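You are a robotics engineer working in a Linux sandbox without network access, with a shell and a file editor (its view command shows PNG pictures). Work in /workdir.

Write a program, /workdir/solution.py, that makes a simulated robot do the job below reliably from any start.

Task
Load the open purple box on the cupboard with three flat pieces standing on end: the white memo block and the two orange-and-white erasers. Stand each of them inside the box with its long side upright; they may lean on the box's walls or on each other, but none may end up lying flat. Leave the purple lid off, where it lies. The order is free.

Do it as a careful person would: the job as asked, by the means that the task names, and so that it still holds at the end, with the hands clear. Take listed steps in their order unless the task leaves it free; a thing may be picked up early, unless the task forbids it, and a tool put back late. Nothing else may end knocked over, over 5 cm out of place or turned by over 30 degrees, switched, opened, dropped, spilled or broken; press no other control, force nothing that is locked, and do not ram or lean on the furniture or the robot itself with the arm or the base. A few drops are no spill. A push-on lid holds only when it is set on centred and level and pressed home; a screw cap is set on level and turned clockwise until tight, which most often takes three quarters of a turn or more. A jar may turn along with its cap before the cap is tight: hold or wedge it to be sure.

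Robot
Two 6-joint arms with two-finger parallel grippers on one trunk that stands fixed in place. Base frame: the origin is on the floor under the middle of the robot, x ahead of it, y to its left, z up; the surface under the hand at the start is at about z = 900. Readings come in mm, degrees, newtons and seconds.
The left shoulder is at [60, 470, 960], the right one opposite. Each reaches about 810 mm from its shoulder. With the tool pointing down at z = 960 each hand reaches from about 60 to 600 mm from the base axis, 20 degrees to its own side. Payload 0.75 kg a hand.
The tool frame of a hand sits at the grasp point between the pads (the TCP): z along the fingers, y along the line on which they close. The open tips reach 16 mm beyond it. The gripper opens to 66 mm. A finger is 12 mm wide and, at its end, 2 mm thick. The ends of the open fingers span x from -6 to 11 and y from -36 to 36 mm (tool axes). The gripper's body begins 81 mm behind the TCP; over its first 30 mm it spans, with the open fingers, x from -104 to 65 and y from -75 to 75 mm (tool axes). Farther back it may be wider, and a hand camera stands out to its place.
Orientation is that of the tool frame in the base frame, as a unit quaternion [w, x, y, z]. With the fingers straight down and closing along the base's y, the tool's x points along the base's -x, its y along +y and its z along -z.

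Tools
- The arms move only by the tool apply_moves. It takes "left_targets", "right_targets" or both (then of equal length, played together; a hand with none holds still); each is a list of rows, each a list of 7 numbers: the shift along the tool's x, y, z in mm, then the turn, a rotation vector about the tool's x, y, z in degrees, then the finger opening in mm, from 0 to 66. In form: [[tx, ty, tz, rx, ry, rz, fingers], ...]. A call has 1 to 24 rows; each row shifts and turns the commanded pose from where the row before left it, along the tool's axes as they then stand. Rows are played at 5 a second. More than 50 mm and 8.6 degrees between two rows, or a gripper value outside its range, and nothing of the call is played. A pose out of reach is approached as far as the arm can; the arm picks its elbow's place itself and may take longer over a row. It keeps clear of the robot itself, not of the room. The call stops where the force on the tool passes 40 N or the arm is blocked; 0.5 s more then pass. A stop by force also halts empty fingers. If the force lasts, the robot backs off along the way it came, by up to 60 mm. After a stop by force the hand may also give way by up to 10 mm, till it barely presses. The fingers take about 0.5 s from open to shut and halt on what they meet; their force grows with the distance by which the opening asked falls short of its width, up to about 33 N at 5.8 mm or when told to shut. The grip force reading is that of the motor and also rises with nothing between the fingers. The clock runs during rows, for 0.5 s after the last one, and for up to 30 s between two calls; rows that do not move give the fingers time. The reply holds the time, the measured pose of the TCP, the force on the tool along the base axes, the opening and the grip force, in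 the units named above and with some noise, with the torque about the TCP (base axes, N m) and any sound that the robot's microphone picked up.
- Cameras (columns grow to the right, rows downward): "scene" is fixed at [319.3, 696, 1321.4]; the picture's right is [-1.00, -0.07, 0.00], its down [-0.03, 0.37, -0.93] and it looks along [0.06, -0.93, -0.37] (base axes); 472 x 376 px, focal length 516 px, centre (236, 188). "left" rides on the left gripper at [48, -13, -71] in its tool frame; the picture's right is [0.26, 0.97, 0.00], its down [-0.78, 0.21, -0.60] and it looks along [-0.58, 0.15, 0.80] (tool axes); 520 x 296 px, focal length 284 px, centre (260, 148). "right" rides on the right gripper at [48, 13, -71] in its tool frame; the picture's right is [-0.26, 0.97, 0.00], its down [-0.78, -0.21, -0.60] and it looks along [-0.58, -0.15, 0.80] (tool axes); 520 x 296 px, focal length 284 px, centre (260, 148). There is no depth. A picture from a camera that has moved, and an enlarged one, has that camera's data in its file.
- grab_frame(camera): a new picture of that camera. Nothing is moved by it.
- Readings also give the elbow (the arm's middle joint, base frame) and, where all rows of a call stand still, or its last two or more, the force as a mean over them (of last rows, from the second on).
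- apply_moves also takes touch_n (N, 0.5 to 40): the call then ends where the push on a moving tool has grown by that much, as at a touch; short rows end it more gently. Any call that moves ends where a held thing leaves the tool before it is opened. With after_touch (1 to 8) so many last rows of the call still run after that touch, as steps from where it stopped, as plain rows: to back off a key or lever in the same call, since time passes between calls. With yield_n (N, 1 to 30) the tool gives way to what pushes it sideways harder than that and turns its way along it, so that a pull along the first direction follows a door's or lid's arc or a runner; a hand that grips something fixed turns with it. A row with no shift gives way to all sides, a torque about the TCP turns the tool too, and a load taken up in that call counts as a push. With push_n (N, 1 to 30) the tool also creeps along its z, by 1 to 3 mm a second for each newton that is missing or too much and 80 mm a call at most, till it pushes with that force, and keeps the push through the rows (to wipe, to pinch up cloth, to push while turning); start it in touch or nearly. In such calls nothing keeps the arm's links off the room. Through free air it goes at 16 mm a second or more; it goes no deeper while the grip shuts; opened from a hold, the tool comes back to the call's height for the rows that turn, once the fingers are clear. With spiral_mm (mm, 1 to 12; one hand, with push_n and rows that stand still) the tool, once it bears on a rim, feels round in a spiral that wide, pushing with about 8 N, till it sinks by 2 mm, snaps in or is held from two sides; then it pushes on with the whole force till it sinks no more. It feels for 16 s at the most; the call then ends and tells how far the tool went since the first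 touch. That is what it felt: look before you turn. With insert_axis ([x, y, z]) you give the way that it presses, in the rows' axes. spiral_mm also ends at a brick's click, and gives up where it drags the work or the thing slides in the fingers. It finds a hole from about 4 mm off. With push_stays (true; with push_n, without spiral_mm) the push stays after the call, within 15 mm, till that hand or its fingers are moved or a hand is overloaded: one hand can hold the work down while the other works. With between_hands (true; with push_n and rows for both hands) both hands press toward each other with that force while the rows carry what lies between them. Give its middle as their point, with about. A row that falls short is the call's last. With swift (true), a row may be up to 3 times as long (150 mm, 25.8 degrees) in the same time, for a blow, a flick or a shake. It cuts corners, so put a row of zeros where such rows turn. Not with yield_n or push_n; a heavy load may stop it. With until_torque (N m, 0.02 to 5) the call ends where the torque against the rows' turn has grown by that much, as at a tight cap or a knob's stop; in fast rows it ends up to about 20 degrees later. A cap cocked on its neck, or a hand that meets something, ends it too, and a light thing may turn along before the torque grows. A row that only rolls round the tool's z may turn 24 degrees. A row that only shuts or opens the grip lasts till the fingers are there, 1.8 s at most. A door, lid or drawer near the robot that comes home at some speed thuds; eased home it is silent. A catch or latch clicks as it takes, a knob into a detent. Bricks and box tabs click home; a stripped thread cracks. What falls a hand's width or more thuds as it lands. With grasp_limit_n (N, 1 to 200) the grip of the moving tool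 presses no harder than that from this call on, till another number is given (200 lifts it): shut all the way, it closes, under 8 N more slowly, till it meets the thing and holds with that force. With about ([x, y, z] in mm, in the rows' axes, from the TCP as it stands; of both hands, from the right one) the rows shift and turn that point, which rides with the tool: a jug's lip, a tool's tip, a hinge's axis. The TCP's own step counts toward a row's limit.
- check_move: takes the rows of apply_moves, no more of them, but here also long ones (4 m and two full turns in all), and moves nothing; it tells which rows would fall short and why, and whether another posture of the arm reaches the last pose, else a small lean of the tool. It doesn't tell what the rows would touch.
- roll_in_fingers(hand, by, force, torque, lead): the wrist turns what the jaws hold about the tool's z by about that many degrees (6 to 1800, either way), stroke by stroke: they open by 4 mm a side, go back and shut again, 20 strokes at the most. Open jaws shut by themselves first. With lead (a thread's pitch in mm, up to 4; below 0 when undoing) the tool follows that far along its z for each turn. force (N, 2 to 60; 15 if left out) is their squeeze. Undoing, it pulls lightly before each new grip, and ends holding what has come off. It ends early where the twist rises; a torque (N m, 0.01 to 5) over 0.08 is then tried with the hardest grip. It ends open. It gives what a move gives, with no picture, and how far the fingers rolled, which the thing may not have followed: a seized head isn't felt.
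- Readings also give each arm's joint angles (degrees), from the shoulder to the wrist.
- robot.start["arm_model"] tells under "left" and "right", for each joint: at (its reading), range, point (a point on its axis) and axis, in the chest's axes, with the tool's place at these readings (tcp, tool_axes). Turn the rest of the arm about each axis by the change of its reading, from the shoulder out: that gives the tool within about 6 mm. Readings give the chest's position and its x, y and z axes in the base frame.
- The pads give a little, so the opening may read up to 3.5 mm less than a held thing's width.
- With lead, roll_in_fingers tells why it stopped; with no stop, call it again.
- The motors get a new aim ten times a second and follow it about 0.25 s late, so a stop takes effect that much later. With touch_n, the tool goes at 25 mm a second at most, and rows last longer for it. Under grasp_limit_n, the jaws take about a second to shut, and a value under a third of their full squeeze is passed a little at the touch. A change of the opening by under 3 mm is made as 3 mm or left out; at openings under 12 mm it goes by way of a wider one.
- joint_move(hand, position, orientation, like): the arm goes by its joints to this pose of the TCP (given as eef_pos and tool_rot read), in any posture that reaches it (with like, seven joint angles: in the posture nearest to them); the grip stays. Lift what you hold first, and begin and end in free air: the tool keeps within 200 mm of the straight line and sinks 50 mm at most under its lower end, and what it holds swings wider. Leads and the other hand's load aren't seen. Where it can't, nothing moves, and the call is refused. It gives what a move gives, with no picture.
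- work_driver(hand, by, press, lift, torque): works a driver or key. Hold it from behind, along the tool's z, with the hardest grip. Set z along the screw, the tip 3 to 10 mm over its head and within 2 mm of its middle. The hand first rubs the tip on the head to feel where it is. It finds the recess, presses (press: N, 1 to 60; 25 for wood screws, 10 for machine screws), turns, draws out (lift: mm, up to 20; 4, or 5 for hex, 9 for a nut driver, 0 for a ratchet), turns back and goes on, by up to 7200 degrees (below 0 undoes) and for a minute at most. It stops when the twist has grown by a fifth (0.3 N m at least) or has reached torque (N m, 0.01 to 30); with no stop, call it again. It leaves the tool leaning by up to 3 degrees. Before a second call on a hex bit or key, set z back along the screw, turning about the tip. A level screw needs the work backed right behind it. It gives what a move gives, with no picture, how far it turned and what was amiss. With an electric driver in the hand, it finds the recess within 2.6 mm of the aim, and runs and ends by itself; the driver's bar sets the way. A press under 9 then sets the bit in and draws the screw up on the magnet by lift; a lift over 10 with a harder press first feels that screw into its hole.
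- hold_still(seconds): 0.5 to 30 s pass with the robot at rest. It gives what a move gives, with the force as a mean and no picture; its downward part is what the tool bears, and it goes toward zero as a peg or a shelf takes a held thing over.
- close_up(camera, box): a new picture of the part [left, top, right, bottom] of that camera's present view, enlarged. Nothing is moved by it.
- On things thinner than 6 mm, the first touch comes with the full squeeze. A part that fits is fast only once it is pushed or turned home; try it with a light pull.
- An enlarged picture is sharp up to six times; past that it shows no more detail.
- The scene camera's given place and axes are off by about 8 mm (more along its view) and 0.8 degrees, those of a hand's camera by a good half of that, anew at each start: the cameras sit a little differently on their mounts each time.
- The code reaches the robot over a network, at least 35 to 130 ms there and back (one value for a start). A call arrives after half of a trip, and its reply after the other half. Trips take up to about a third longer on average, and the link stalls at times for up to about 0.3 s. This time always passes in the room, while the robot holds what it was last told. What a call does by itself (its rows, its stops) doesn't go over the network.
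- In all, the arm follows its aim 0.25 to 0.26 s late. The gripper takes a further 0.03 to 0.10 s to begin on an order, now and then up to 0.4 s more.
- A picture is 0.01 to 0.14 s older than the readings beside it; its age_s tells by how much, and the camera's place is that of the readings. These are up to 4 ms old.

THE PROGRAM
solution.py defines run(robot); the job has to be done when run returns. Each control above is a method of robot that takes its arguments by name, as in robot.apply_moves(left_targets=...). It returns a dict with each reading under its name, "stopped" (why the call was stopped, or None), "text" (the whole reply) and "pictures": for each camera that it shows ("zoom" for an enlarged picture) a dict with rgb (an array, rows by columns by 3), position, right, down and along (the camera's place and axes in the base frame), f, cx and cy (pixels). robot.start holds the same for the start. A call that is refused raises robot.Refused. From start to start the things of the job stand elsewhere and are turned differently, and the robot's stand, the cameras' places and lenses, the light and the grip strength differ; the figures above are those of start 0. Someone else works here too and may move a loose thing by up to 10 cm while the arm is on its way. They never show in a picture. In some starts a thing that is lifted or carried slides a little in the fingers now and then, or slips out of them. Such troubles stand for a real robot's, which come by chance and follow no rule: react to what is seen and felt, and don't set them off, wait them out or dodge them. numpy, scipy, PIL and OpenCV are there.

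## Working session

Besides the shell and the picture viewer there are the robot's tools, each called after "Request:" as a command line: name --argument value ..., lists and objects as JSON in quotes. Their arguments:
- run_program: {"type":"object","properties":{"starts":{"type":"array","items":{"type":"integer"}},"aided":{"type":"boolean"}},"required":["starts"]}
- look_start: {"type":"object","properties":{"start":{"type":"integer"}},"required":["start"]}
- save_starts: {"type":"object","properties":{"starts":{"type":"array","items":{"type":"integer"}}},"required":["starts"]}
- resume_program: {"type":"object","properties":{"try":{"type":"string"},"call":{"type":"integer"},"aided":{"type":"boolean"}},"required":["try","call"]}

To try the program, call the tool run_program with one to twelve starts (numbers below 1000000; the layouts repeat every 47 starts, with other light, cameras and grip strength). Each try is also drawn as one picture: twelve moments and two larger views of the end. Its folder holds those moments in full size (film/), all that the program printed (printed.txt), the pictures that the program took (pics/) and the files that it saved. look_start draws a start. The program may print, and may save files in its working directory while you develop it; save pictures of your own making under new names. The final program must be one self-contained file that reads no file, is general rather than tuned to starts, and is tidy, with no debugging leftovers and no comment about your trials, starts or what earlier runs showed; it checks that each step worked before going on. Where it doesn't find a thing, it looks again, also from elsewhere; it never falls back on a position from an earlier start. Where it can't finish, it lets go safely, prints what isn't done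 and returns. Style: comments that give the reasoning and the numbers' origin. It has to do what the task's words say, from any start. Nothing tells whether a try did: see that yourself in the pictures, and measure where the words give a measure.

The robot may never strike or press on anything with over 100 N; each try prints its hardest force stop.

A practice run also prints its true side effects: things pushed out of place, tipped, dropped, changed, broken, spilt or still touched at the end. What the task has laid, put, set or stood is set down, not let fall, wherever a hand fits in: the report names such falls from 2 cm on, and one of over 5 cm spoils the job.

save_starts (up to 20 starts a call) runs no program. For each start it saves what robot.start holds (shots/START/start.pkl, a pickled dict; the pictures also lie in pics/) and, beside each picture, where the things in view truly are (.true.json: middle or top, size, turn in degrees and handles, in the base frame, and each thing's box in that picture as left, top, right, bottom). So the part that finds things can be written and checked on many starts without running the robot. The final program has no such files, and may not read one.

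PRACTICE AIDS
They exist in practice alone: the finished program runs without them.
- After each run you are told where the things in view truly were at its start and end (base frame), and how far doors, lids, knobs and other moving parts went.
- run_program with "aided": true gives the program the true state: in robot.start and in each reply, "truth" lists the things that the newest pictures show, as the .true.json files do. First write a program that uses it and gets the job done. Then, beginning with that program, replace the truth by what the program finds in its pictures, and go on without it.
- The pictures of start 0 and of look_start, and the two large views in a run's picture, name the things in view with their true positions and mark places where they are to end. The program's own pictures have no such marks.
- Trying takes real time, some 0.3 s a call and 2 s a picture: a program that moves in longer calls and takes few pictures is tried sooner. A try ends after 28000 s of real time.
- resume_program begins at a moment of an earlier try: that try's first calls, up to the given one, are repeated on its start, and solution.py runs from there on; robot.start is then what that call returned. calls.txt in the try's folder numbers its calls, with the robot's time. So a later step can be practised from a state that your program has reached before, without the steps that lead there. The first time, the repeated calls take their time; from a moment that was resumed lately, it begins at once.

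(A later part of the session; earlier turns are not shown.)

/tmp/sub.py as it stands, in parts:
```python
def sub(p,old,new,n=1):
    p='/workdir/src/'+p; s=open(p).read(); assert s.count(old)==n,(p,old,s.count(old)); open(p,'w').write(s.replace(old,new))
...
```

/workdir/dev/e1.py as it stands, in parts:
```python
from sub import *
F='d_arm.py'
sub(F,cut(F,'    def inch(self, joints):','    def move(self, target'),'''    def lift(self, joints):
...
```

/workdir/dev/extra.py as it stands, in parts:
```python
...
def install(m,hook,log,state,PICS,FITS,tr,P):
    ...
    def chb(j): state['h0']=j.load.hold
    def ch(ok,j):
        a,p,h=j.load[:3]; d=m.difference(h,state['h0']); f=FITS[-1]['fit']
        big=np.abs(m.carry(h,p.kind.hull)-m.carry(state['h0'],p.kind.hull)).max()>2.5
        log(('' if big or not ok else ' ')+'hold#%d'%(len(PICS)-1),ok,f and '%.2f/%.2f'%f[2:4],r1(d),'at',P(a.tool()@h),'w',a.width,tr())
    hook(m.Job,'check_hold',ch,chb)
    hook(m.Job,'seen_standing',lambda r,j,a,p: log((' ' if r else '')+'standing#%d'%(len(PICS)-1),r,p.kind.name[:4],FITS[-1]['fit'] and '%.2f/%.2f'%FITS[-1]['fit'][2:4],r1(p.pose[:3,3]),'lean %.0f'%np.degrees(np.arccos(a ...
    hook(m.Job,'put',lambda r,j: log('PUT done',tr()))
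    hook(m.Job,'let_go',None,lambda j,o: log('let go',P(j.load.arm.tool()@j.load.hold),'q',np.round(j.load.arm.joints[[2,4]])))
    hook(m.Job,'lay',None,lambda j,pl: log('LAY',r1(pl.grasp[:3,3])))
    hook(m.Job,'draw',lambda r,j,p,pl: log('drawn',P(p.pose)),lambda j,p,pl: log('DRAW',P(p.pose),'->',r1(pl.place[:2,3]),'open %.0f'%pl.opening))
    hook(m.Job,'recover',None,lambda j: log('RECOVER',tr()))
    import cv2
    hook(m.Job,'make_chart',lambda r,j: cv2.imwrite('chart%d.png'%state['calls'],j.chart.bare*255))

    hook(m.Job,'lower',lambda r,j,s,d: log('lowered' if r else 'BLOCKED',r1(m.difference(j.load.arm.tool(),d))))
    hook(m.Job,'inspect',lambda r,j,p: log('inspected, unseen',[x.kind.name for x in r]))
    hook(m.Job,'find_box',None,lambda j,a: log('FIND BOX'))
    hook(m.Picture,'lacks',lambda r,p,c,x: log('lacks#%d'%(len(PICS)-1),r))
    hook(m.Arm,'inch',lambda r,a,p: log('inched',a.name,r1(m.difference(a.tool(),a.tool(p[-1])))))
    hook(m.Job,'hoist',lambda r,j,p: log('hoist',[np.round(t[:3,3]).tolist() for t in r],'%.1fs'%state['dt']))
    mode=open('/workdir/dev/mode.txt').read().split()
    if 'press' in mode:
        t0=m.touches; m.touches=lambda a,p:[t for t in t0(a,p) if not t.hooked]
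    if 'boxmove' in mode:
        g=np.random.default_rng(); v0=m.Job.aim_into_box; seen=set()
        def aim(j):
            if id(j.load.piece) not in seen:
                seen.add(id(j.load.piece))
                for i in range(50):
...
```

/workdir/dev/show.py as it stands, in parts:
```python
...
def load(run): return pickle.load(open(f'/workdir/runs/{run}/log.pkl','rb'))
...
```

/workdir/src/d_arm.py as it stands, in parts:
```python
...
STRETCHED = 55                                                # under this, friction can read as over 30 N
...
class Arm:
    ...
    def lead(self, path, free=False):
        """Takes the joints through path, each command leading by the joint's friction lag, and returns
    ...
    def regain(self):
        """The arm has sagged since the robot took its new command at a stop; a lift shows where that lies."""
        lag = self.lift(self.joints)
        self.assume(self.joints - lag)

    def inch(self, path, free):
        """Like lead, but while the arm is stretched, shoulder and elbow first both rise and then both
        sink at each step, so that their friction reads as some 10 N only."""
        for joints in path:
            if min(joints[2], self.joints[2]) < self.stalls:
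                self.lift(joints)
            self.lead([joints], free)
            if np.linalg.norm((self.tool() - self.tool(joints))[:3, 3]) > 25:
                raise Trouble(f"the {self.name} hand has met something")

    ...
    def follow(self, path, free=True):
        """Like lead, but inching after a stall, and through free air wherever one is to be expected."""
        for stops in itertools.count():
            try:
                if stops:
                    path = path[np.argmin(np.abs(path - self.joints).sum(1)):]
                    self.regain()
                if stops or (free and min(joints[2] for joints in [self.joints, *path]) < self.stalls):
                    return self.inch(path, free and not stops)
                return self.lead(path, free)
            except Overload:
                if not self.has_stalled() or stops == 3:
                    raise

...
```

```bash
cd /workdir && python3 - <<'E'
import sys
sys.path.insert(0,'/workdir/dev')
from sub import *
sub('d_arm.py','''    def inch(self, path, free):
        """Like lead, but while the arm is stretched, shoulder and elbow first both rise and then both
        sink at each step, so that their friction reads as some 10 N only."""
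        for joints in path:
            if min(joints[2], self.joints[2]) < self.stalls:
''','''    def inch(self, path, under, free):
        """Like lead, but with the elbow under this angle, it and the shoulder first both rise and then
        both sink at each step, so that their friction reads as some 10 N only."""
        for joints in path:
            if min(joints[2], self.joints[2]) < under:
''')
sub('d_arm.py','''                if stops:
                    path = path[np.argmin(np.abs(path - self.joints).sum(1)):]
                    self.regain()
                if stops or (free and min(joints[2] for joints in [self.joints, *path]) < self.stalls):
                    return self.inch(path, free and not stops)
                return self.lead(path, free)
''','''                if stops:
                    path = path[np.argmin(np.abs(path - self.joints).sum(1)):]
                    self.regain()
                    return self.inch(path, STRETCHED, False)
                if free and min(joints[2] for joints in [self.joints, *path]) < self.stalls:
                    return self.inch(path, self.stalls, True)
                return self.lead(path, free)
''')
E
sed -i "s/lambda j,o: log('let go'/lambda j,**o: log('let go'/; s/hook(m.Arm,'inch',lambda r,a,p: log('inched',/hook(m.Arm,'inch',lambda r,a,p,*x: log('inched',x,/" dev/extra.py; sed -n 40,60p dev/extra.py; cat dev/mode* 2>/dev/null; ./build.sh
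```

```text
                log('FAKE BOX',P(j.box.pose))
            return v0(j)
        m.Job.aim_into_box=aim
    hook(m.Job,'seen_fallen',lambda r,j,a,p: log('fallen#%d'%(len(PICS)-1),r,FITS[-1]['fit'] and '%.2f/%.2f'%FITS[-1]['fit'][2:4],P(p.pose)))
    if 'topple' in mode:
        # lets an eraser go leaning backwards, to practise fetching it out again
        l0=m.Job.let_go; count=[0]; which=int(mode[mode.index('topple')+1])
        def lg(j,o):
            a,p,h,_=j.load; T=a.tool()@h
            if p.kind.name=='eraser' and abs(T[2,0])>.9:
                count[0]+=1
                if count[0]==which:
                    f=m.rot_z(m.bearing(a.tool()[:,2])); foot=T[:3,3]-(0,0,31)
                    R=m.pose(place=foot+(0,0,1.5)-3*f[:,0])@m.pose(f@m.rot_y(-15)@f.T)@m.pose(place=-foot)
                    t=a.tool(); a.move(m.shifted(t,(0,0,4)),3); a.move(R@t,3); log('TOPPLING')
                    l0(j,o); a.rest(); p.pose=T; a.move(m.shifted(t,(0,0,3)),3); return
            l0(j,o)
        m.Job.let_go=lg
    hook(m.Job,'slide_box',lambda r,j,p: log('slid',P(j.box.pose),r1(j.slid)),lambda j,p: log('SLIDE',P(j.box.pose),'->',r1(p.shift[:2]),'head %.0f tilt %.0f cost %.1f'%(m.bearing(p.start[:,2]),np.degrees(np.arccos(-p.start[2,2])),p.cost)))
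    hook(m.Job,'make_way',lambda r,j,w: log(' make_way',r,'%.0fs'%state['dt']))
```

Request:
run_program --starts '[978,1213,1260,1401,1448,1252]' --aided true

```text
start 978: the program ran to its end; ended at 617 s after 590 calls; force stops 5, the hardest at 40 N; side effects: none; picture: runs/068_start978/film.png
truly, at the start (base frame, mm): memo block middle [619.0, 254.0, 907.0], turned -180.0 degrees; eraser middle [471.0, 178.0, 906.0], turned -170.0 degrees; eraser middle [443.0, -124.0, 906.0], turned 98.0 degrees; slotted lid middle [580.0, -140.0, 904.0], turned 0.0 degrees; slot box middle [649.0, 13.0, 929.0], turned -90.0 degrees; notebook middle [580.0, 430.0, 906.0], turned 90.0 degrees
truly, at the end (base frame, mm): memo block middle [611.0, 36.0, 945.0], turned 84.0 degrees; eraser middle [660.0, 41.0, 935.0], turned -56.0 degrees; eraser middle [632.0, 7.0, 935.0], turned -56.0 degrees; book middle [543.0, 576.0, 1017.0], turned -90.0 degrees; book middle [543.0, 613.0, 1017.0], turned -90.0 degrees; notebook middle [580.0, 430.0, 906.0], turned 90.0 degrees; book middle [543.0, 650.0, 1017.0], turned -90.0 degrees
All three pieces were stood in the box.
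done t 616.8 calls 590

start 1213: the program ran to its end; ended at 1129 s after 1042 calls; force stops 10, the hardest at 40 N; side effects: none; picture: runs/068_start1213/film.png
truly, at the start (base frame, mm): memo block middle [619.0, 254.0, 907.0], turned -180.0 degrees; eraser middle [471.0, 178.0, 906.0], turned -170.0 degrees; eraser middle [443.0, -124.0, 906.0], turned 98.0 degrees; glue stick middle [380.0, 650.0, 948.0], turned 0.0 degrees; book middle [543.0, 650.0, 1017.0], turned -90.0 degrees; book middle [543.0, 613.0, 1017.0], turned -90.0 degrees; book middle [543.0, 576.0, 1017.0], turned -90.0 degrees; slotted lid middle [580.0, -140.0, 904.0], turned 0.0 degrees; slot box middle [649.0, 13.0, 929.0], turned -90.0 degrees
truly, at the end (base frame, mm): memo block middle [633.0, 28.0, 945.0], turned 35.0 degrees; slot box top [636.0, 22.0, 904.0], turned -90.0 degrees; eraser middle [644.0, -4.0, 935.0], turned -99.0 degrees; eraser middle [630.0, 4.0, 935.0], turned -99.0 degrees; glue stick middle [380.0, 650.0, 948.0], turned 0.0 degrees; book middle [543.0, 576.0, 1017.0], turned -90.0 degrees; book middle [543.0, 613.0, 1017.0], turned -90.0 degrees; notebook middle [580.0, 430.0, 906.0], turned 90.0 degrees; book middle [543.0, 650.0, 1017.0], turned -90.0 degrees
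Trouble: the box does not slide.
Trouble: the eraser is no longer where it was.
Trouble: the eraser does not sit in the fingers as it was taken.
All three pieces were stood in the box. The last look did not show one eraser.
done t 1129.1 calls 1042

start 1260: the program ran to its end; ended at 711 s after 682 calls; force stops 5, the hardest at 40 N; side effects: none; picture: runs/068_start1260/film.png
truly, at the start (base frame, mm): memo block middle [619.0, 254.0, 907.0], turned -180.0 degrees; eraser middle [471.0, 178.0, 906.0], turned -170.0 degrees; eraser middle [443.0, -124.0, 906.0], turned 98.0 degrees; slotted lid middle [580.0, -140.0, 904.0], turned 0.0 degrees; slot box middle [649.0, 13.0, 929.0], turned -90.0 degrees; notebook middle [580.0, 430.0, 906.0], turned 90.0 degrees
truly, at the end (base frame, mm): memo block middle [624.0, 33.0, 945.0], turned 80.0 degrees; eraser middle [663.0, 32.0, 935.0], turned -26.0 degrees; eraser middle [637.0, 3.0, 935.0], turned -26.0 degrees; glue stick middle [380.0, 650.0, 948.0], turned 0.0 degrees; book middle [543.0, 576.0, 1017.0], turned -90.0 degrees; book middle [543.0, 613.0, 1017.0], turned -90.0 degrees; notebook middle [580.0, 430.0, 906.0], turned 90.0 degrees; book middle [543.0, 650.0, 1017.0], turned -90.0 degrees
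All three pieces were stood in the box.
done t 710.8 calls 682

start 1401: the program ran to its end; ended at 2257 s after 1896 calls; force stops 28, the hardest at 45 N; side effects: none; picture: runs/068_start1401/film.png
truly, at the start (base frame, mm): memo block middle [619.0, 254.0, 907.0], turned -180.0 degrees; eraser middle [471.0, 178.0, 906.0], turned -170.0 degrees; eraser middle [443.0, -124.0, 906.0], turned 98.0 degrees; glue stick middle [380.0, 650.0, 948.0], turned 0.0 degrees; book middle [543.0, 650.0, 1017.0], turned -90.0 degrees; book middle [543.0, 613.0, 1017.0], turned -90.0 degrees; book middle [543.0, 576.0, 1017.0], turned -90.0 degrees; slotted lid middle [580.0, -140.0, 904.0], turned 0.0 degrees; slot box middle [649.0, 13.0, 929.0], turned -90.0 degrees
truly, at the end (base frame, mm): memo block middle [548.0, 155.0, 907.0], turned -136.0 degrees; eraser middle [633.0, -9.0, 935.0], turned -105.0 degrees; glue stick middle [380.0, 650.0, 948.0], turned 0.0 degrees; book middle [543.0, 576.0, 1017.0], turned -90.0 degrees; book middle [543.0, 613.0, 1017.0], turned -90.0 degrees; notebook middle [580.0, 430.0, 906.0], turned 90.0 degrees; book middle [543.0, 650.0, 1017.0], turned -90.0 degrees
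he tool; the commanded pose is now the measured one.
Trouble: the left hand has met something.
Trouble: the left arm stopped in row 1 (left hand): the held thing left the tool; the commanded pose is now the measured one.
Trouble: the left hand has met something.
Trouble: the left hand has met something.
Trouble: the left hand has met something.
Trouble: the left hand has met something.
Trouble: the left hand has met something.
Trouble: the left hand has met something.
Trouble: the left hand has met something.
Trouble: the left hand has met something.
Trouble: the left hand has met something.
Trouble: the left hand has met something.
Trouble: the left hand has met something.
Trouble: the left hand has met something.
Trouble: the left hand has met something.
Trouble: the left hand has met something.
Trouble: the left hand has met something.
Trouble: the left hand has met something.
Trouble: the left hand has met something.
Trouble: the left hand has met something.
Trouble: the left hand has met something.
Trouble: the left hand has met something.
Trouble: the left hand has met something.
Trouble: the left hand has met something.
Trouble: the left hand has met something.
Trouble: the left hand has met something.
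Trouble: the left hand has met something.
Trouble: the left hand has met something.
Trouble: the left hand has met something.
Trouble: the left hand has met something.
Trouble: the left hand has met something.
Trouble: the left hand has met something.
Trouble: the left hand has met something.
Trouble: the left hand has met something.
Trouble: the left hand has met something.
Trouble: the left hand has met something.
Trouble: the left hand has met something.
Trouble: the left hand has met something.
Trouble: the left hand has met something.
Trouble: the left hand has met something.
Trouble: the left hand has met something.
Trouble: the left hand has met something.
Trouble: the left hand has met something.
Trouble: the left hand has met something.
Trouble: the left hand has met something.
Trouble: the left hand has met something.
Trouble: the left hand has met something.
Trouble: the left hand has met something.
Trouble: the left hand has met something.
Trouble: the left hand has met something.
Trouble: the left arm stopped in row 3 (left hand): the force on the tool passed its limit at 45 N (the readings are from after the stop); the commanded pose is now the measured one.
Not done: not standing in the box: memo block, eraser.
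done t 2257.1 calls 1896

start 1448: the program ran to its end; ended at 1070 s after 991 calls; force stops 22, the hardest at 40 N; side effects: none; picture: runs/068_start1448/film.png
truly, at the start (base frame, mm): memo block middle [619.0, 254.0, 907.0], turned -180.0 degrees; eraser middle [471.0, 178.0, 906.0], turned -170.0 degrees; eraser middle [443.0, -124.0, 906.0], turned 98.0 degrees; glue stick middle [380.0, 650.0, 948.0], turned 0.0 degrees; book middle [543.0, 650.0, 1017.0], turned -90.0 degrees; book middle [543.0, 613.0, 1017.0], turned -90.0 degrees; book middle [543.0, 576.0, 1017.0], turned -90.0 degrees; slotted lid middle [580.0, -140.0, 904.0], turned 0.0 degrees; slot box middle [649.0, 13.0, 929.0], turned -90.0 degrees
truly, at the end (base frame, mm): memo block middle [611.0, 51.0, 945.0], turned 29.0 degrees; eraser middle [657.0, 31.0, 935.0], turned 125.0 degrees; eraser middle [619.0, 15.0, 935.0], turned 119.0 degrees; glue stick middle [380.0, 650.0, 948.0], turned 0.0 degrees; book middle [543.0, 576.0, 1017.0], turned -90.0 degrees; book middle [543.0, 613.0, 1017.0], turned -90.0 degrees; notebook middle [580.0, 430.0, 906.0], turned 90.0 degrees; book middle [543.0, 650.0, 1017.0], turned -90.0 degrees
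Trouble: the box does not slide.
Trouble: the left hand has met something.
Trouble: the left hand has met something.
Trouble: the eraser is no longer where it was.
Trouble: the left arm stopped in row 2 (left hand): the held thing left the tool; the commanded pose is now the measured one.
All three pieces were stood in the box.
done t 1070.1 calls 991

start 1252: the program ran to its end; ended at 440 s after 364 calls; force stops 0; side effects: none; picture: runs/068_start1252/film.png
truly, at the start (base frame, mm): memo block middle [514.0, 180.0, 907.0], turned 178.0 degrees; eraser middle [365.0, 149.0, 906.0], turned 139.0 degrees; eraser middle [372.0, 10.0, 906.0], turned 176.0 degrees; slotted lid middle [580.0, -190.0, 904.0], turned 0.0 degrees; notebook middle [580.0, 380.0, 906.0], turned 90.0 degrees; slot box middle [663.0, 36.0, 929.0], turned -55.0 degrees; book middle [543.0, 526.0, 1017.0], turned -90.0 degrees; glue stick middle [380.0, 600.0, 948.0], turned 0.0 degrees
truly, at the end (base frame, mm): memo block middle [632.0, 64.0, 945.0], turned 36.0 degrees; eraser middle [662.0, 57.0, 935.0], turned 123.0 degrees; eraser middle [628.0, 36.0, 935.0], turned 124.0 degrees; glue stick middle [380.0, 600.0, 948.0], turned 0.0 degrees; book middle [543.0, 526.0, 1017.0], turned -90.0 degrees; book middle [543.0, 563.0, 1017.0], turned -90.0 degrees; book middle [543.0, 600.0, 1017.0], turned -90.0 degrees; notebook middle [580.0, 380.0, 906.0], turned 90.0 degrees; slotted lid middle [580.0, -190.0, 904.0], turned 0.0 degrees
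Trouble: the memo block is no longer where it was.
All three pieces were stood in the box.
done t 440.4 calls 364
```

```bash
cd /workdir && grep -E "slid |PICK|let go|TROUBLE|lowered|RECOVER" runs/068_start1401/log.txt | cut -c1-130 | head -90
```

```text
[132 152] TROUBLE in send the left arm stopped in row 3 (left hand): the force on the tool passed its limit at 40 N (the readings 
[139 161] TROUBLE in inch the left hand has met something
[139 161] RECOVER m[619,254,907] t0; e[471,178,906] t0; e[443,-124,906] t0;
[141 163] TROUBLE in send the left arm stopped in row 1 (left hand): the force on the tool passed its limit at 40 N (the readings 
[155 178] TROUBLE in send the left arm stopped in row 3 (left hand): the force on the tool passed its limit at 40 N (the readings 
[195 235] PICK eraser left -1 32.5 cost 6.7
[213 258] TROUBLE in send the left arm stopped in row 7 (left hand): the held thing left the tool; the commanded pose is now the m
[213 258] RECOVER m[619,254,907] t0; e[443,175,906] t0; e[443,-124,906] t0;
[252 319] PICK eraser left -1 32.5 cost 6.7
[297 371] TROUBLE in send the left arm stopped in row 2 (left hand): the force on the tool passed its limit at 40 N (the readings 
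[300 374] TROUBLE in send the left arm stopped in row 1 (left hand): the force on the tool passed its limit at 40 N (the readings 
[301 375] TROUBLE in send the left arm stopped in row 2 (left hand): the force on the tool passed its limit at 40 N (the readings 
[322 400] TROUBLE in send the left arm stopped in row 2 (left hand): the force on the tool passed its limit at 40 N (the readings 
[329 407] TROUBLE in send the left arm stopped in row 2 (left hand): the force on the tool passed its limit at 40 N (the readings 
[339 418] TROUBLE in send the left arm stopped in row 2 (left hand): the force on the tool passed its limit at 40 N (the readings 
[365 448] lowered [ 0.5 -2.8 -0.2 -0.2 -0.7 -0.6]
[365 448] let go [653.1 -16.1 934.4] yaw 162.5 tilt 90.7 q [37. 29.]
[389 474] TROUBLE in send the left arm stopped in row 4 (left hand): the force on the tool passed its limit at 40 N (the readings 
[434 522] PICK eraser left -1 35.0 cost 11.1
[469 562] TROUBLE in send the left arm stopped in row 2 (left hand): the force on the tool passed its limit at 40 N (the readings 
[470 563] TROUBLE in send the left arm stopped in row 2 (left hand): the force on the tool passed its limit at 40 N (the readings 
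[471 564] TROUBLE in send the left arm stopped in row 2 (left hand): the force on the tool passed its limit at 40 N (the readings 
[484 578] TROUBLE in send the left arm stopped in row 2 (left hand): the force on the tool passed its limit at 40 N (the readings 
[488 582] TROUBLE in send the left arm stopped in row 2 (left hand): the force on the tool passed its limit at 40 N (the readings 
[490 584] TROUBLE in send the left arm stopped in row 2 (left hand): the force on the tool passed its limit at 40 N (the readings 
[491 586] TROUBLE in send the left arm stopped in row 2 (left hand): the force on the tool passed its limit at 40 N (the readings 
[492 587] TROUBLE in send the left arm stopped in row 2 (left hand): the force on the tool passed its limit at 40 N (the readings 
[492 587] RECOVER m[619,254,907] t0; e[652,-15,935] t90; e[443,-124,906] t0;
[533 635] PICK eraser right 1 20.0 cost 0.0
[551 654] TROUBLE in send the right arm stopped in row 3 (right hand): the held thing left the tool; the commanded pose is now the
[551 654] RECOVER m[619,254,907] t0; e[652,-15,935] t90; e[444,-126,906] t0;
[590 698] PICK eraser right 1 20.0 cost 0.0
[626 740] lowered [ 0.1  1.7 -0.7  0.6 -0.1  0.3]
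[626 740] let go [428.9 -95.6 906.4] yaw 120.9 tilt 2.2 q [70. 75.]
[666 788] PICK eraser left -1 32.5 cost 8.6
[723 858] TROUBLE in send the left arm stopped in row 2 (left hand): the force on the tool passed its limit at 40 N (the readings 
[728 863] TROUBLE in inch the left hand has met something
[728 863] RECOVER m[619,254,907] t0; e[652,-15,935] t90; e[645,26,1034] t93;
[731 867] TROUBLE in send the left arm stopped in row 2 (left hand): the force on the tool passed its limit at 40 N (the readings 
[732 868] TROUBLE in send the left arm stopped in row 2 (left hand): the force on the tool passed its limit at 40 N (the readings 
[812 952] lowered [ 1.6  1.4 -0.3  0.   0.   0.2]
[812 952] let go [431.7 -98.2 909.1] yaw 120.5 tilt 7.6 q [57. 49.]
[872 1025] PICK eraser left -1 32.5 cost 9.1
[975 1133] TROUBLE in send the left arm stopped in row 2 (left hand): the force on the tool passed its limit at 40 N (the readings
[977 1135] TROUBLE in send the left arm stopped in row 2 (left hand): the force on the tool passed its limit at 40 N (the readings
[985 1144] TROUBLE in send the left arm stopped in row 3 (left hand): the force on the tool passed its limit at 40 N (the readings
[987 1146] TROUBLE in send the left arm stopped in row 1 (left hand): the force on the tool passed its limit at 40 N (the readings
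[1035 1196] TROUBLE in send the left arm stopped in row 1 (left hand): the held thing left the tool; the commanded pose is now the
[1035 1196] RECOVER m[619,254,907] t0; e[651,-14,935] t90; e[624,17,915] t90;
[1190 1408] PICK memo block left -1 30.0 cost 2.9
[1196 1419] TROUBLE in send the left arm stopped in row 2 (left hand): the force on the tool passed its limit at 40 N (the reading
[1198 1421] TROUBLE in send the left arm stopped in row 1 (left hand): the force on the tool passed its limit at 40 N (the reading
[1201 1424] TROUBLE in inch the left hand has met something
[1201 1424] RECOVER m[619,254,907] t0; e[651,-14,935] t90; e[624,17,915] t90;
[1203 1426] TROUBLE in inch the left hand has met something
[1203 1426] RECOVER m[619,254,907] t0; e[651,-14,935] t90; e[624,17,915] t90;
[1368 1645] PICK memo block left -1 30.0 cost 5.8
[1529 1812] TROUBLE in inch the left hand has met something
[1529 1812] RECOVER m[634,21,973] t86; e[651,-14,935] t90; e[624,17,915] t90;
[1536 1820] TROUBLE in inch the left hand has met something
[1536 1820] RECOVER m[632,22,983] t83; e[651,-14,935] t90; e[624,17,915] t90;
[1549 1836] TROUBLE in inch the left hand has met something
[1549 1836] RECOVER m[592,57,1018] t74; e[629,-4,935] t90; e[607,30,915] t90;
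[1552 1839] TROUBLE in inch the left hand has met something
[1552 1839] RECOVER m[586,61,1008] t72; e[629,-4,935] t90; e[607,30,915] t90;
[1555 1843] TROUBLE in inch the left hand has met something
[1555 1843] RECOVER m[580,66,999] t69; e[629,-4,935] t90; e[607,30,915] t90;
[1558 1847] TROUBLE in inch the left hand has met something
[1558 1847] RECOVER m[583,67,970] t64; e[632,-7,935] t90; e[611,28,915] t90;
[1565 1855] TROUBLE in inch the left hand has met something
[1565 1855] RECOVER m[584,70,975] t61; e[633,-9,935] t90; e[614,27,915] t90;
[1576 1868] TROUBLE in inch the left hand has met something
[1576 1868] RECOVER m[554,96,1011] t58; e[633,-9,935] t90; e[614,27,915] t90;
[1579 1872] TROUBLE in inch the left hand has met something
[1579 1872] RECOVER m[547,103,1007] t56; e[633,-9,935] t90; e[614,27,915] t90;
[1582 1876] TROUBLE in inch the left hand has met something
[1582 1876] RECOVER m[539,111,999] t54; e[633,-9,935] t90; e[614,27,915] t90;
[1585 1880] TROUBLE in inch the left hand has met something
[1585 1880] RECOVER m[541,110,970] t52; e[633,-9,935] t90; e[614,27,915] t90;
[1594 1889] TROUBLE in inch the left hand has met something
[1594 1889] RECOVER m[534,115,992] t50; e[633,-9,935] t90; e[614,27,915] t90;
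[1607 1904] TROUBLE in inch the left hand has met something
[1607 1904] RECOVER m[517,134,975] t49; e[633,-9,935] t90; e[614,27,915] t90;
[1610 1908] TROUBLE in inch the left hand has met something
[1610 1908] RECOVER m[524,137,958] t47; e[633,-9,935] t90; e[614,27,915] t90;
[1617 1916] TROUBLE in inch the left hand has met something
[1617 1916] RECOVER m[521,140,968] t46; e[633,-9,935] t90; e[614,27,915] t90;
[1641 1943] TROUBLE in inch the left hand has met something
[1641 1943] RECOVER m[489,192,981] t29; e[633,-9,935] t90; e[614,27,915] t90;
[1643 1945] TROUBLE in inch the left hand has met something
```

```bash
cd /workdir && cat > dev/sends.py <<'E'
import pickle,sys,numpy as np
np.set_printoptions(precision=1,suppress=True,linewidth=200)
d=pickle.load(open('/workdir/runs/%s/log.pkl'%sys.argv[1],'rb')); a,b=int(sys.argv[2]),int(sys.argv[3])
for n,name,j0,c0,cs,j1,le in d['sends']:
    if a<=n<=b: print(n,name[0],'from',j0[1:3],'cmd',cs[-1][1:3],'at',j1[1:3],'lag',(j1-cs[-1]),'le',le[:,1:3].ravel())
E
cd dev; python3 sends.py 068_start1401 126 160; echo; python3 sends.py 068_start1401 1010 1036; echo; python3 sends.py 068_start1401 1515 1560; grep -vE "^(left_|right_|chest|time_s)" ../runs/068_start1401/log.txt | awk -F'[][ ]' '$2>=990 && $2<=1036' | grep -v "TROUBLE in send"| cut -c1-170
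```

```text
126 l from [11.  65.7] cmd [10.7 64.9] at [11.  65.6] lag [-0.2  0.3  0.7  0.4  0.4 -0.3] le [-0.9  0.   0.  -0. ]
130 l from [48.4 38.2] cmd [48.2 36.7] at [49.  36.9] lag [0.1 0.8 0.2 0.1 0.5 0.1] le [-0.9  0.   0.  -0. ]
131 l from [49.  36.9] cmd [48.2 36.7] at [49.3 36.7] lag [0.1 1.1 0.  0.1 0.5 0.1] le [-0.9  0.   0.  -0. ]
133 l from [47.6 40.2] cmd [43.8 38.4] at [46.5 38.1] lag [ 0.   2.7 -0.2 -0.   0.2 -0. ] le [-0.9  0.   0.  -0. ]
134 l from [46.5 38.1] cmd [42.8 36.3] at [46.2 37.8] lag [ 0.1  3.4  1.5 -0.1 -0.7 -0.1] le [-0.9  0.   0.  -0. ]
135 l from [46.2 37.8] cmd [48.1 40.5] at [49.8 40.1] lag [-0.   1.6 -0.4  0.2  0.5  0.3] le [-0.9  0.   0.  -0. ]
136 l from [49.8 40.1] cmd [42.5 38.3] at [47.4 38.3] lag [-0.   4.9  0.   0.2  0.3  0. ] le [-0.9  0.   0.  -0. ]
137 l from [47.4 38.3] cmd [43.5 43.8] at [47.3 43.1] lag [-0.1  3.8 -0.6 -0.   0.3 -0.1] le [-0.9  0.   0.  -0. ]
138 l from [47.3 43.1] cmd [43.5 40.8] at [47.3 42. ] lag [ 0.1  3.7  1.2  0.2 -0.7  0.2] le [-0.9  0.   0.  -0. ]
139 l from [47.3 42. ] cmd [47.8 42.7] at [49.  43.8] lag [ 0.2  1.2  1.1 -0.5 -0.5  0.7] le [-0.9  0.   0.  -0. ]
140 l from [49.  43.8] cmd [44.5 40.8] at [48.8 42. ] lag [ 0.1  4.3  1.3 -0.3 -0.4  0.3] le [-0.9  0.5  0.  -0. ]
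142 l from [48.3 42.1] cmd [44.5 40.2] at [46.9 39.8] lag [-0.   2.4 -0.5  0.   0.2 -0. ] le [-0.9  0.5  0.  -0. ]
143 l from [46.9 39.8] cmd [43.2 37.9] at [45.6 39.6] lag [ 0.   2.4  1.7 -0.3 -1.   0.5] le [-0.9  0.5  0.  -0. ]
144 l from [45.6 39.6] cmd [48.7 42.2] at [48.2 42.9] lag [ 0.1 -0.5  0.7 -0.2  0.1  0.2] le [-0.9  0.5  0.  -0. ]
145 l from [48.2 42.9] cmd [43.9 39.2] at [44.5 42.9] lag [ 0.   0.6  3.7  0.2 -2.2  0.1] le [-0.9  0.5  0.  -0. ]
146 l from [44.5 42.9] cmd [48.1 40.2] at [47.  43.2] lag [ 0.  -1.1  2.9 -0.3 -0.8  0. ] le [-0.9  0.5  0.  -0. ]
147 l from [47.  43.2] cmd [43.3 37.4] at [45.1 39. ] lag [-0.   1.9  1.6 -0.  -0.2  0.2] le [-0.9  0.5  0.  -0. ]
148 l from [45.1 39. ] cmd [47.7 38.8] at [47.3 39.5] lag [-0.2 -0.4  0.7  0.4  0.6 -0. ] le [-0.9  0.5  0.  -0. ]
149 l from [47.3 39.5] cmd [43.2 35.1] at [45.8 35.8] lag [ 0.1  2.5  0.7 -0.1  0.  -0.1] le [-0.9  0.5  0.  -0. ]
150 l from [45.8 35.8] cmd [47.5 36.5] at [46.2 38.9] lag [ 0.2 -1.3  2.3 -0.2 -1.1  0.2] le [-0.9  0.5  0.  -0. ]
151 l from [46.2 38.9] cmd [42.4 32.3] at [44.6 34. ] lag [ 0.1  2.1  1.6  0.3 -0.4 -0. ] le [-0.9  0.5  0.  -0. ]
152 l from [44.6 34. ] cmd [47.6 33.7] at [47.3 33.7] lag [-0.1 -0.3  0.   0.   0.6 -0.4] le [-0.9  0.5  0.  -0. ]
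153 l from [47.3 33.7] cmd [43.5 28.8] at [46.  29.6] lag [ 0.2  2.4  0.8 -0.4  0.1  0.2] le [-0.9  0.5  0.  -0. ]
154 l from [46.  29.6] cmd [48.  30.2] at [46.1 33.3] lag [ 0.2 -1.9  3.1 -0.3 -1.3  0.2] le [-0.9  0.5  0.  -0. ]
156 l from [44.8 35. ] cmd [41.1 33.2] at [43.1 34.8] lag [ 0.   2.   1.6  0.  -1.3  0. ] le [-0.9  0.5  0.  -0. ]
157 l from [43.1 34.8] cmd [39.5 32.3] at [42.3 32.6] lag [-0.2  2.9  0.3  0.3 -0.  -0.5] le [-0.9  0.5  0.  -0. ]
158 l from [42.3 32.6] cmd [47.6 33.7] at [49.2 31.2] lag [-0.2  1.6 -2.6  0.2  2.2 -0.5] le [-0.9  0.5  0.  -0. ]
159 l from [49.2 31.2] cmd [43.8 28.8] at [48.  26.7] lag [ 0.   4.2 -2.1 -0.   1.5 -0.1] le [-0.9  0.5  0.  -0. ]
160 l from [48.  26.7] cmd [44.7 30.2] at [47.9 27.5] lag [ 0.   3.2 -2.7  0.4  1.7 -0.1] le [-0.9  0.5  0.  -0. ]

1010 l from [41.5 36.3] cmd [45.9 37.5] at [46.3 37.9] lag [-0.1  0.4  0.4  0.3  0.9 -0.5] le [0.4 0.4 0.9 1. ]
1015 l from [46.3 37.9] cmd [41.4 35.1] at [45.3 35.3] lag [-0.1  3.9  0.3  0.2  1.  -0.5] le [0.  0.5 0.9 1. ]
1016 l from [45.3 35.3] cmd [45.5 38.6] at [46.5 38.5] lag [-0.2  1.  -0.1  0.4  0.9 -0.8] le [0.  0.5 0.9 1. ]
1017 l from [46.5 38.5] cmd [46.  40.9] at [46.7 41.5] lag [-0.2  0.8  0.7  0.6  0.7 -1. ] le [0.4 0.3 0.9 1. ]
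1018 l from [46.7 41.5] cmd [47.1 42.4] at [47.3 43.6] lag [-0.   0.1  1.3  0.3  0.2 -0.4] le [0.4 0.3 0.9 1. ]
1019 l from [47.3 43.6] cmd [48.5 41.7] at [48.8 43.8] lag [-0.   0.2  2.   0.6  0.3 -0.7] le [0.4 0.3 0.9 1. ]
1020 l from [48.8 43.8] cmd [43.9 40.9] at [48.  40.9] lag [-0.1  4.2  0.   0.5  0.8 -0.8] le [0.4 0.3 0.9 1. ]
1021 l from [48.  40.9] cmd [47.7 44. ] at [48.4 44.4] lag [-0.1  0.7  0.4  0.   0.6 -0.4] le [0.4 0.3 0.9 1. ]
1022 l from [48.4 44.4] cmd [43.6 41.5] at [47.6 42.1] lag [-0.1  4.   0.6  0.4  0.5 -0.6] le [0.3 0.3 0.9 1. ]
1023 l from [47.6 42.1] cmd [47.5 44.5] at [48.5 44.6] lag [-0.1  0.9  0.1  0.2  0.6 -0.3] le [0.3 0.3 0.9 1. ]
1024 l from [48.5 44.6] cmd [43.8 41.3] at [47.5 42.6] lag [-0.   3.7  1.3  0.5  0.  -0.6] le [0.5 0.2 0.9 1. ]
1025 l from [47.5 42.6] cmd [48.  43.9] at [48.6 45.1] lag [-0.   0.6  1.2 -0.  -0.3 -0.2] le [0.5 0.2 0.9 1. ]
1026 l from [48.6 45.1] cmd [44.  40.7] at [47.  43.2] lag [-0.1  3.1  2.4  0.1 -0.3 -0. ] le [0.4 0.7 0.9 1. ]
1027 l from [47.  43.2] cmd [48.6 43. ] at [48.6 45. ] lag [-0.2  0.   2.1  0.3 -0.3 -0.4] le [0.4 0.7 0.9 1. ]
1028 l from [48.6 45. ] cmd [43.8 42. ] at [46.8 44.3] lag [-0.2  3.   2.3  0.2 -0.3 -0.5] le [-0.1  1.   0.9  1. ]
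1029 l from [46.8 44.3] cmd [48.1 43.9] at [49.5 43.8] lag [-0.2  1.4 -0.2  0.5  1.2 -0.7] le [-0.1  1.   0.9  1. ]
1030 l from [49.5 43.8] cmd [43.6 40.9] at [47.4 41.7] lag [ 0.   3.8  0.8 -0.1  0.5 -0.2] le [0.6 0.6 0.9 1. ]
1031 l from [47.4 41.7] cmd [47.2 44.2] at [48.  44.6] lag [ 0.1  0.8  0.4  0.2  0.7 -0.4] le [0.6 0.6 0.9 1. ]
1032 l from [48.  44.6] cmd [43.3 41.4] at [46.5 43.5] lag [-0.   3.2  2.1 -0.1 -0.3 -0.1] le [0.3 0.5 0.9 1. ]
1033 l from [46.5 43.5] cmd [47.7 43.8] at [47.4 46.1] lag [ 0.  -0.3  2.3 -0.5 -0.4  0.4] le [0.3 0.5 0.9 1. ]
1034 l from [47.4 46.1] cmd [42.8 41.1] at [45.5 43.8] lag [-0.1  2.7  2.7  0.1 -0.6 -0.3] le [-0.3  1.   0.9  1. ]

1515 l from [49.3 29. ] cmd [43.5 34.1] at [49.2 32.5] lag [ 0.   5.8 -1.6 -1.   1.6  1.2] le [1.  0.2 1.  0.2]
1516 l from [49.2 32.5] cmd [41.9 30.4] at [48.8 31.5] lag [ 0.3  6.8  1.1 -0.9 -0.7  1.1] le [1.  0.  1.  0.2]
1517 l from [48.8 31.5] cmd [42.9 34.7] at [48.6 34.4] lag [ 0.3  5.7 -0.3 -1.2  0.7  1. ] le [1.  0.  1.  0.2]
1518 l from [48.6 34.4] cmd [41.4 32.3] at [48.7 32.2] lag [ 0.3  7.3 -0.1 -0.9  0.6  0.9] le [1.  0.3 1.  0.2]
1519 l from [48.7 32.2] cmd [42.4 34.9] at [48.5 33.9] lag [ 0.2  6.1 -1.  -1.   1.3  1.1] le [1.  0.3 1.  0.2]
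1520 l from [48.5 33.9] cmd [43.5 31.8] at [48.6 32.9] lag [ 0.2  5.1  1.1 -0.9 -0.3  1.1] le [1.  0.4 1.  0.2]
1521 l from [48.6 32.9] cmd [44.5 33.6] at [48.9 33.3] lag [ 0.2  4.5 -0.3 -0.8  0.8  1. ] le [1.  0.4 1.  0.2]
1522 l from [48.9 33.3] cmd [43.2 31.2] at [49.  30.5] lag [-0.2  5.8 -0.7 -0.6  1.1  0.8] le [1.  0.3 1.  0.2]
1523 l from [49.  30.5] cmd [44.2 33.7] at [49.  32.8] lag [-0.2  4.9 -1.  -0.3  1.2  0.3] le [1.  0.3 1.  0.2]
1524 l from [49.  32.8] cmd [42.9 30.7] at [49.  30.1] lag [-0.1  6.1 -0.6 -0.7  0.7  0.9] le [1.  0.1 1.  0.2]
1525 l from [49.  30.1] cmd [43.9 34. ] at [49.1 31.7] lag [-0.1  5.2 -2.3 -0.6  1.8  0.8] le [1.  0.1 1.  0.2]
1526 l from [49.1 31.7] cmd [42.7 29.7] at [49.6 29.6] lag [-0.   6.9 -0.1 -0.8  0.4  0.9] le [ 1.  -0.4  1.   0.2]
1527 l from [49.6 29.6] cmd [43.7 34.5] at [49.7 33.5] lag [ 0.1  6.  -1.  -0.4  0.7  0.6] le [ 1.  -0.4  1.   0.2]
1528 l from [49.7 33.5] cmd [42.4 31.4] at [49.5 32.4] lag [ 0.2  7.   1.  -1.  -0.1  0.8] le [ 1.  -0.2  1.   0.2]
1529 l from [49.5 32.4] cmd [43.4 34.4] at [49.4 34.5] lag [ 0.1  6.   0.1 -0.7  0.5  0.9] le [ 1.  -0.2  1.   0.2]
1531 l from [49.4 34.6] cmd [44.5 30. ] at [49.4 32.1] lag [ 0.1  4.9  2.1 -0.8 -0.4  0.6] le [1.  0.6 1.  0.2]
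1532 l from [49.4 32.1] cmd [45.5 31. ] at [49.8 31.3] lag [ 0.1  4.3  0.3 -1.1  0.7  1.1] le [1.  0.6 1.  0.2]
1533 l from [49.8 31.3] cmd [44.8 26.9] at [50.1 27.3] lag [ 0.1  5.3  0.5 -0.9  0.2  0.8] le [1.  0.6 1.  0.2]
1534 l from [50.1 27.3] cmd [45.8 28.4] at [50.9 27. ] lag [ 0.1  5.1 -1.4 -0.7  1.4  0.9] le [1.  0.6 1.  0.2]
1535 l from [50.9 27. ] cmd [45.7 22.4] at [54.8 13.4] lag [ 0.1  9.1 -9.1 -1.3  5.   1.7] le [1.  0.3 1.  0.2]
1536 l from [54.8 13.4] cmd [46.7 24.3] at [55.3 19.9] lag [ 0.1  8.6 -4.3 -1.2  2.7  1.2] le [1.  0.3 1.  0.2]
1538 l from [55.2 20.1] cmd [48.1 18.1] at [55.5 16.6] lag [ 0.1  7.4 -1.4 -0.9  0.5  1. ] le [1.  0.8 1.  0.2]
1539 l from [55.5 16.6] cmd [49.1 21.8] at [56.6 16.6] lag [ 0.1  7.5 -5.3 -1.   3.3  1.1] le [1.  0.8 1.  0.2]
1540 l from [56.6 16.6] cmd [46.3 14.5] at [53.5 14.6] lag [ 0.   7.2  0.1 -0.3  0.4  0.5] le [1.  1.  1.  0.2]
1541 l from [53.5 14.6] cmd [47.2 23.2] at [53.9 19. ] lag [-0.1  6.7 -4.2 -0.6  2.8  0.7] le [1.  1.  1.  0.2]
1542 l from [53.9 19. ] cmd [44.7 17. ] at [52.7 15.6] lag [ 0.3  8.  -1.3 -0.7  0.9  1. ] le [1.  0.9 1.  0.2]
1543 l from [52.7 15.6] cmd [45.6 24.3] at [53.1 19.9] lag [ 0.3  7.5 -4.5 -1.   3.   1.2] le [1.  0.9 1.  0.2]
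1544 l from [53.1 19.9] cmd [41.8 17.8] at [51.5 14.8] lag [ 0.2  9.7 -3.  -0.9  0.7  1. ] le [1.  1.  1.  0.2]
1545 l from [51.5 14.8] cmd [42.7 28.1] at [50.3 24.9] lag [ 0.3  7.6 -3.2 -0.5  0.9  0.9] le [1.  1.  1.  0.2]
1546 l from [50.3 24.9] cmd [37.2 22.8] at [42.6 27.2] lag [ 0.1  5.4  4.4 -0.4 -3.5  0.3] le [1.  0.5 1.  0.2]
1547 l from [42.6 27.2] cmd [38.1 33.6] at [42.9 33.7] lag [-0.1  4.8  0.1 -0.4 -0.3  0.5] le [1.  0.5 1.  0.2]
1548 l from [42.9 33.7] cmd [33.3 31.7] at [40.4 33.8] lag [ 0.1  7.1  2.1 -0.6 -1.7  0.6] le [1.  0.7 1.  0.2]
1549 l from [40.4 33.8] cmd [34.3 37. ] at [40.4 38.6] lag [ 0.2  6.1  1.7 -0.4 -1.5  0.3] le [1.  0.7 1.  0.2]
1551 l from [40.3 38.7] cmd [33.3 36.7] at [40.3 38.5] lag [ 0.2  7.   1.9 -0.5 -1.8  0.5] le [1.  1.  1.  0.2]
1552 l from [40.3 38.5] cmd [34.2 38.8] at [40.3 39.7] lag [ 0.2  6.1  0.9 -0.8 -0.8  1. ] le [1.  1.  1.  0.2]
1554 l from [40.3 40.1] cmd [32.7 38. ] at [39.9 40.2] lag [ 0.2  7.2  2.2 -0.7 -1.9  0.5] le [1.  1.  1.  0.2]
1555 l from [39.9 40.2] cmd [33.7 40.3] at [39.8 41.5] lag [ 0.3  6.1  1.2 -1.  -1.3  1.4] le [1.  1.  1.  0.2]
1557 l from [39.7 41.7] cmd [35.1 35.2] at [39.8 38.2] lag [ 0.3  4.6  2.9 -0.6 -2.5  0.4] le [1.  1.  1.  0.2]
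1558 l from [39.8 38.2] cmd [39.3 36.2] at [44.6 36.8] lag [-0.   5.3  0.6 -0.6 -0.5  0.9] le [1.  1.  1.  0.2]
1560 l from [44.7 36.7] cmd [40. 31.] at [45.4 32.6] lag [-0.   5.4  1.7 -0.6 -1.5  0.6] le [1.  1.  1.  0.8]
[996 1157] inched (55, False) left [ 1.4 -0.7 -6.4  0.5  0.7 -0.2]
[996 1157]   move left [ 595.3   75.6 1055.6] err [ 1.4 -0.7 -6.4  0.5  0.7 -0.2] q [ -32.   34.   56.  -21.   44. -154.] F [5.7, -3.5, 7.9]
[998 1162]   swing left [ 608.1   87.9 1055.2] q [ -32.   32.   61.  -19.   36. -157.] dq [-0.2  0.4 -1.   0.7  0.8 -0.7]
[1000 1162]  hold#232 True 0.97/0.73 [-2.1 -0.3  1.1  0.1 -0.5  0.4] at [ 617.3   78.6 1020.2] yaw -74.2 tilt 89.2 w 20.8 m[619,254,907] t0; e[652,-15,935] t90; e[617,81,
[1002 1162]  seen#234 left box 0.86/0.66 spot 0 dc 3.5 [649.5   9.6 928.4] yaw 89.7 tilt 0.4 d [-0.2  0.3 -0.4]
[1003 1164]   swing left [ 573.3   55.6 1054.3] q [ -37.   29.   66.  -15.   32. -163.] dq [-0.3  0.1  0.1 -0.6  0.   0.5]
[1010 1172] inched (np.float64(50.095906591522656), True) left [-0.1  1.3  3.   0.2 -0.2  0.1]
[1010 1172]   move left [ 620.1   14.  1036.3] err [-0.1  1.3  3.   0.2 -0.2  0.1] q [ -37.   46.   38.  -10.   41. -169.] F [3.4, -1.3, 5.8]
[1012 1172]  hold#236 True 0.92/0.76 [-1.7  0.2  1.4 -0.3 -0.7  0.1] at [ 629.5    5.4 1002.3] yaw -65.2 tilt 89.4 w 20.8 m[619,254,907] t0; e[652,-15,935] t90; e[628,8,1
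[1014 1172]  seen#238 left box 0.97/0.54 spot 0 dc 1.4 [649.9   9.5 928.7] yaw 89.7 tilt 0.3 d [ 0.4 -0.1  0.4]
[1016 1175] inched (np.float64(50.095906591522656), True) left [ 1.3 -0.5 -2.8 -0.1  0.2  0.3]
[1016 1175]   move left [ 620.2   14.4 1038.6] err [ 1.3 -0.5 -2.8 -0.1  0.2  0.3] q [ -37.   46.   39.  -10.   40. -170.] F [5.5, -3.6, 7.0]
[1016 1175]   settle left [ 1.3 -0.5 -2.8 -0.1  0.2  0.3]
[1017 1176]   move left [ 622.6   12.  1019.5] err [-0.   1.4 -2.8  0.3  0.3  0.3] q [ -37.   47.   42.  -10.   37. -169.] F [8.3, -7.3, 6.7]
[1018 1178]   move left [ 625.     9.6 1000.3] err [-0.2  2.2  2.   0.1 -0.3  0.1] q [ -37.   47.   44.  -11.   34. -168.] F [6.2, -4.3, 6.7]
[1019 1179]   move left [627.3   7.2 981.1] err [ 1.1  1.2  7.3 -0.2 -0.8  0.2] q [ -38.   49.   44.  -11.   32. -167.] F [-20.6, 14.8, -1.6]
[1023 1184] inched (np.float64(50.095906591522656), True) left [ 0.9  0.1 -1.2  0.3 -0.3 -0.1]
[1023 1184]   move left [625.    9.  986.1] err [ 0.9  0.1 -1.2  0.3 -0.3 -0.1] q [ -38.   48.   45.  -12.   32. -167.] F [5.5, -4.2, 6.3]
[1027 1188] inched (np.float64(50.095906591522656), True) left [-2.4  0.9  0.4  0.1  0.   0. ]
[1027 1188]   move left [627.3   7.2 981.1] err [-2.4  0.9  0.4  0.1  0.   0. ] q [ -38.   49.   45.  -12.   31. -167.] F [6.4, -5.0, 7.1]
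[1031 1192] inched (np.float64(50.095906591522656), True) left [ 1.9  2.4  5.  -0.3 -0.2  0.4]
[1031 1192]   move left [625.    9.  986.1] err [ 1.9  2.4  5.  -0.3 -0.2  0.4] q [ -37.   48.   45.  -11.   32. -167.] F [6.7, -4.6, 6.4]
[1035 1196] STOP time_s: 1196.4
[1035 1196]   text stops so far: 25, the hardest at 40 N | stopped in row 1 (left hand): the held thing left the tool; the commanded pose is now the measured one
[1035 1196] RECOVER m[619,254,907] t0; e[651,-14,935] t90; e[624,17,915] t90;
```

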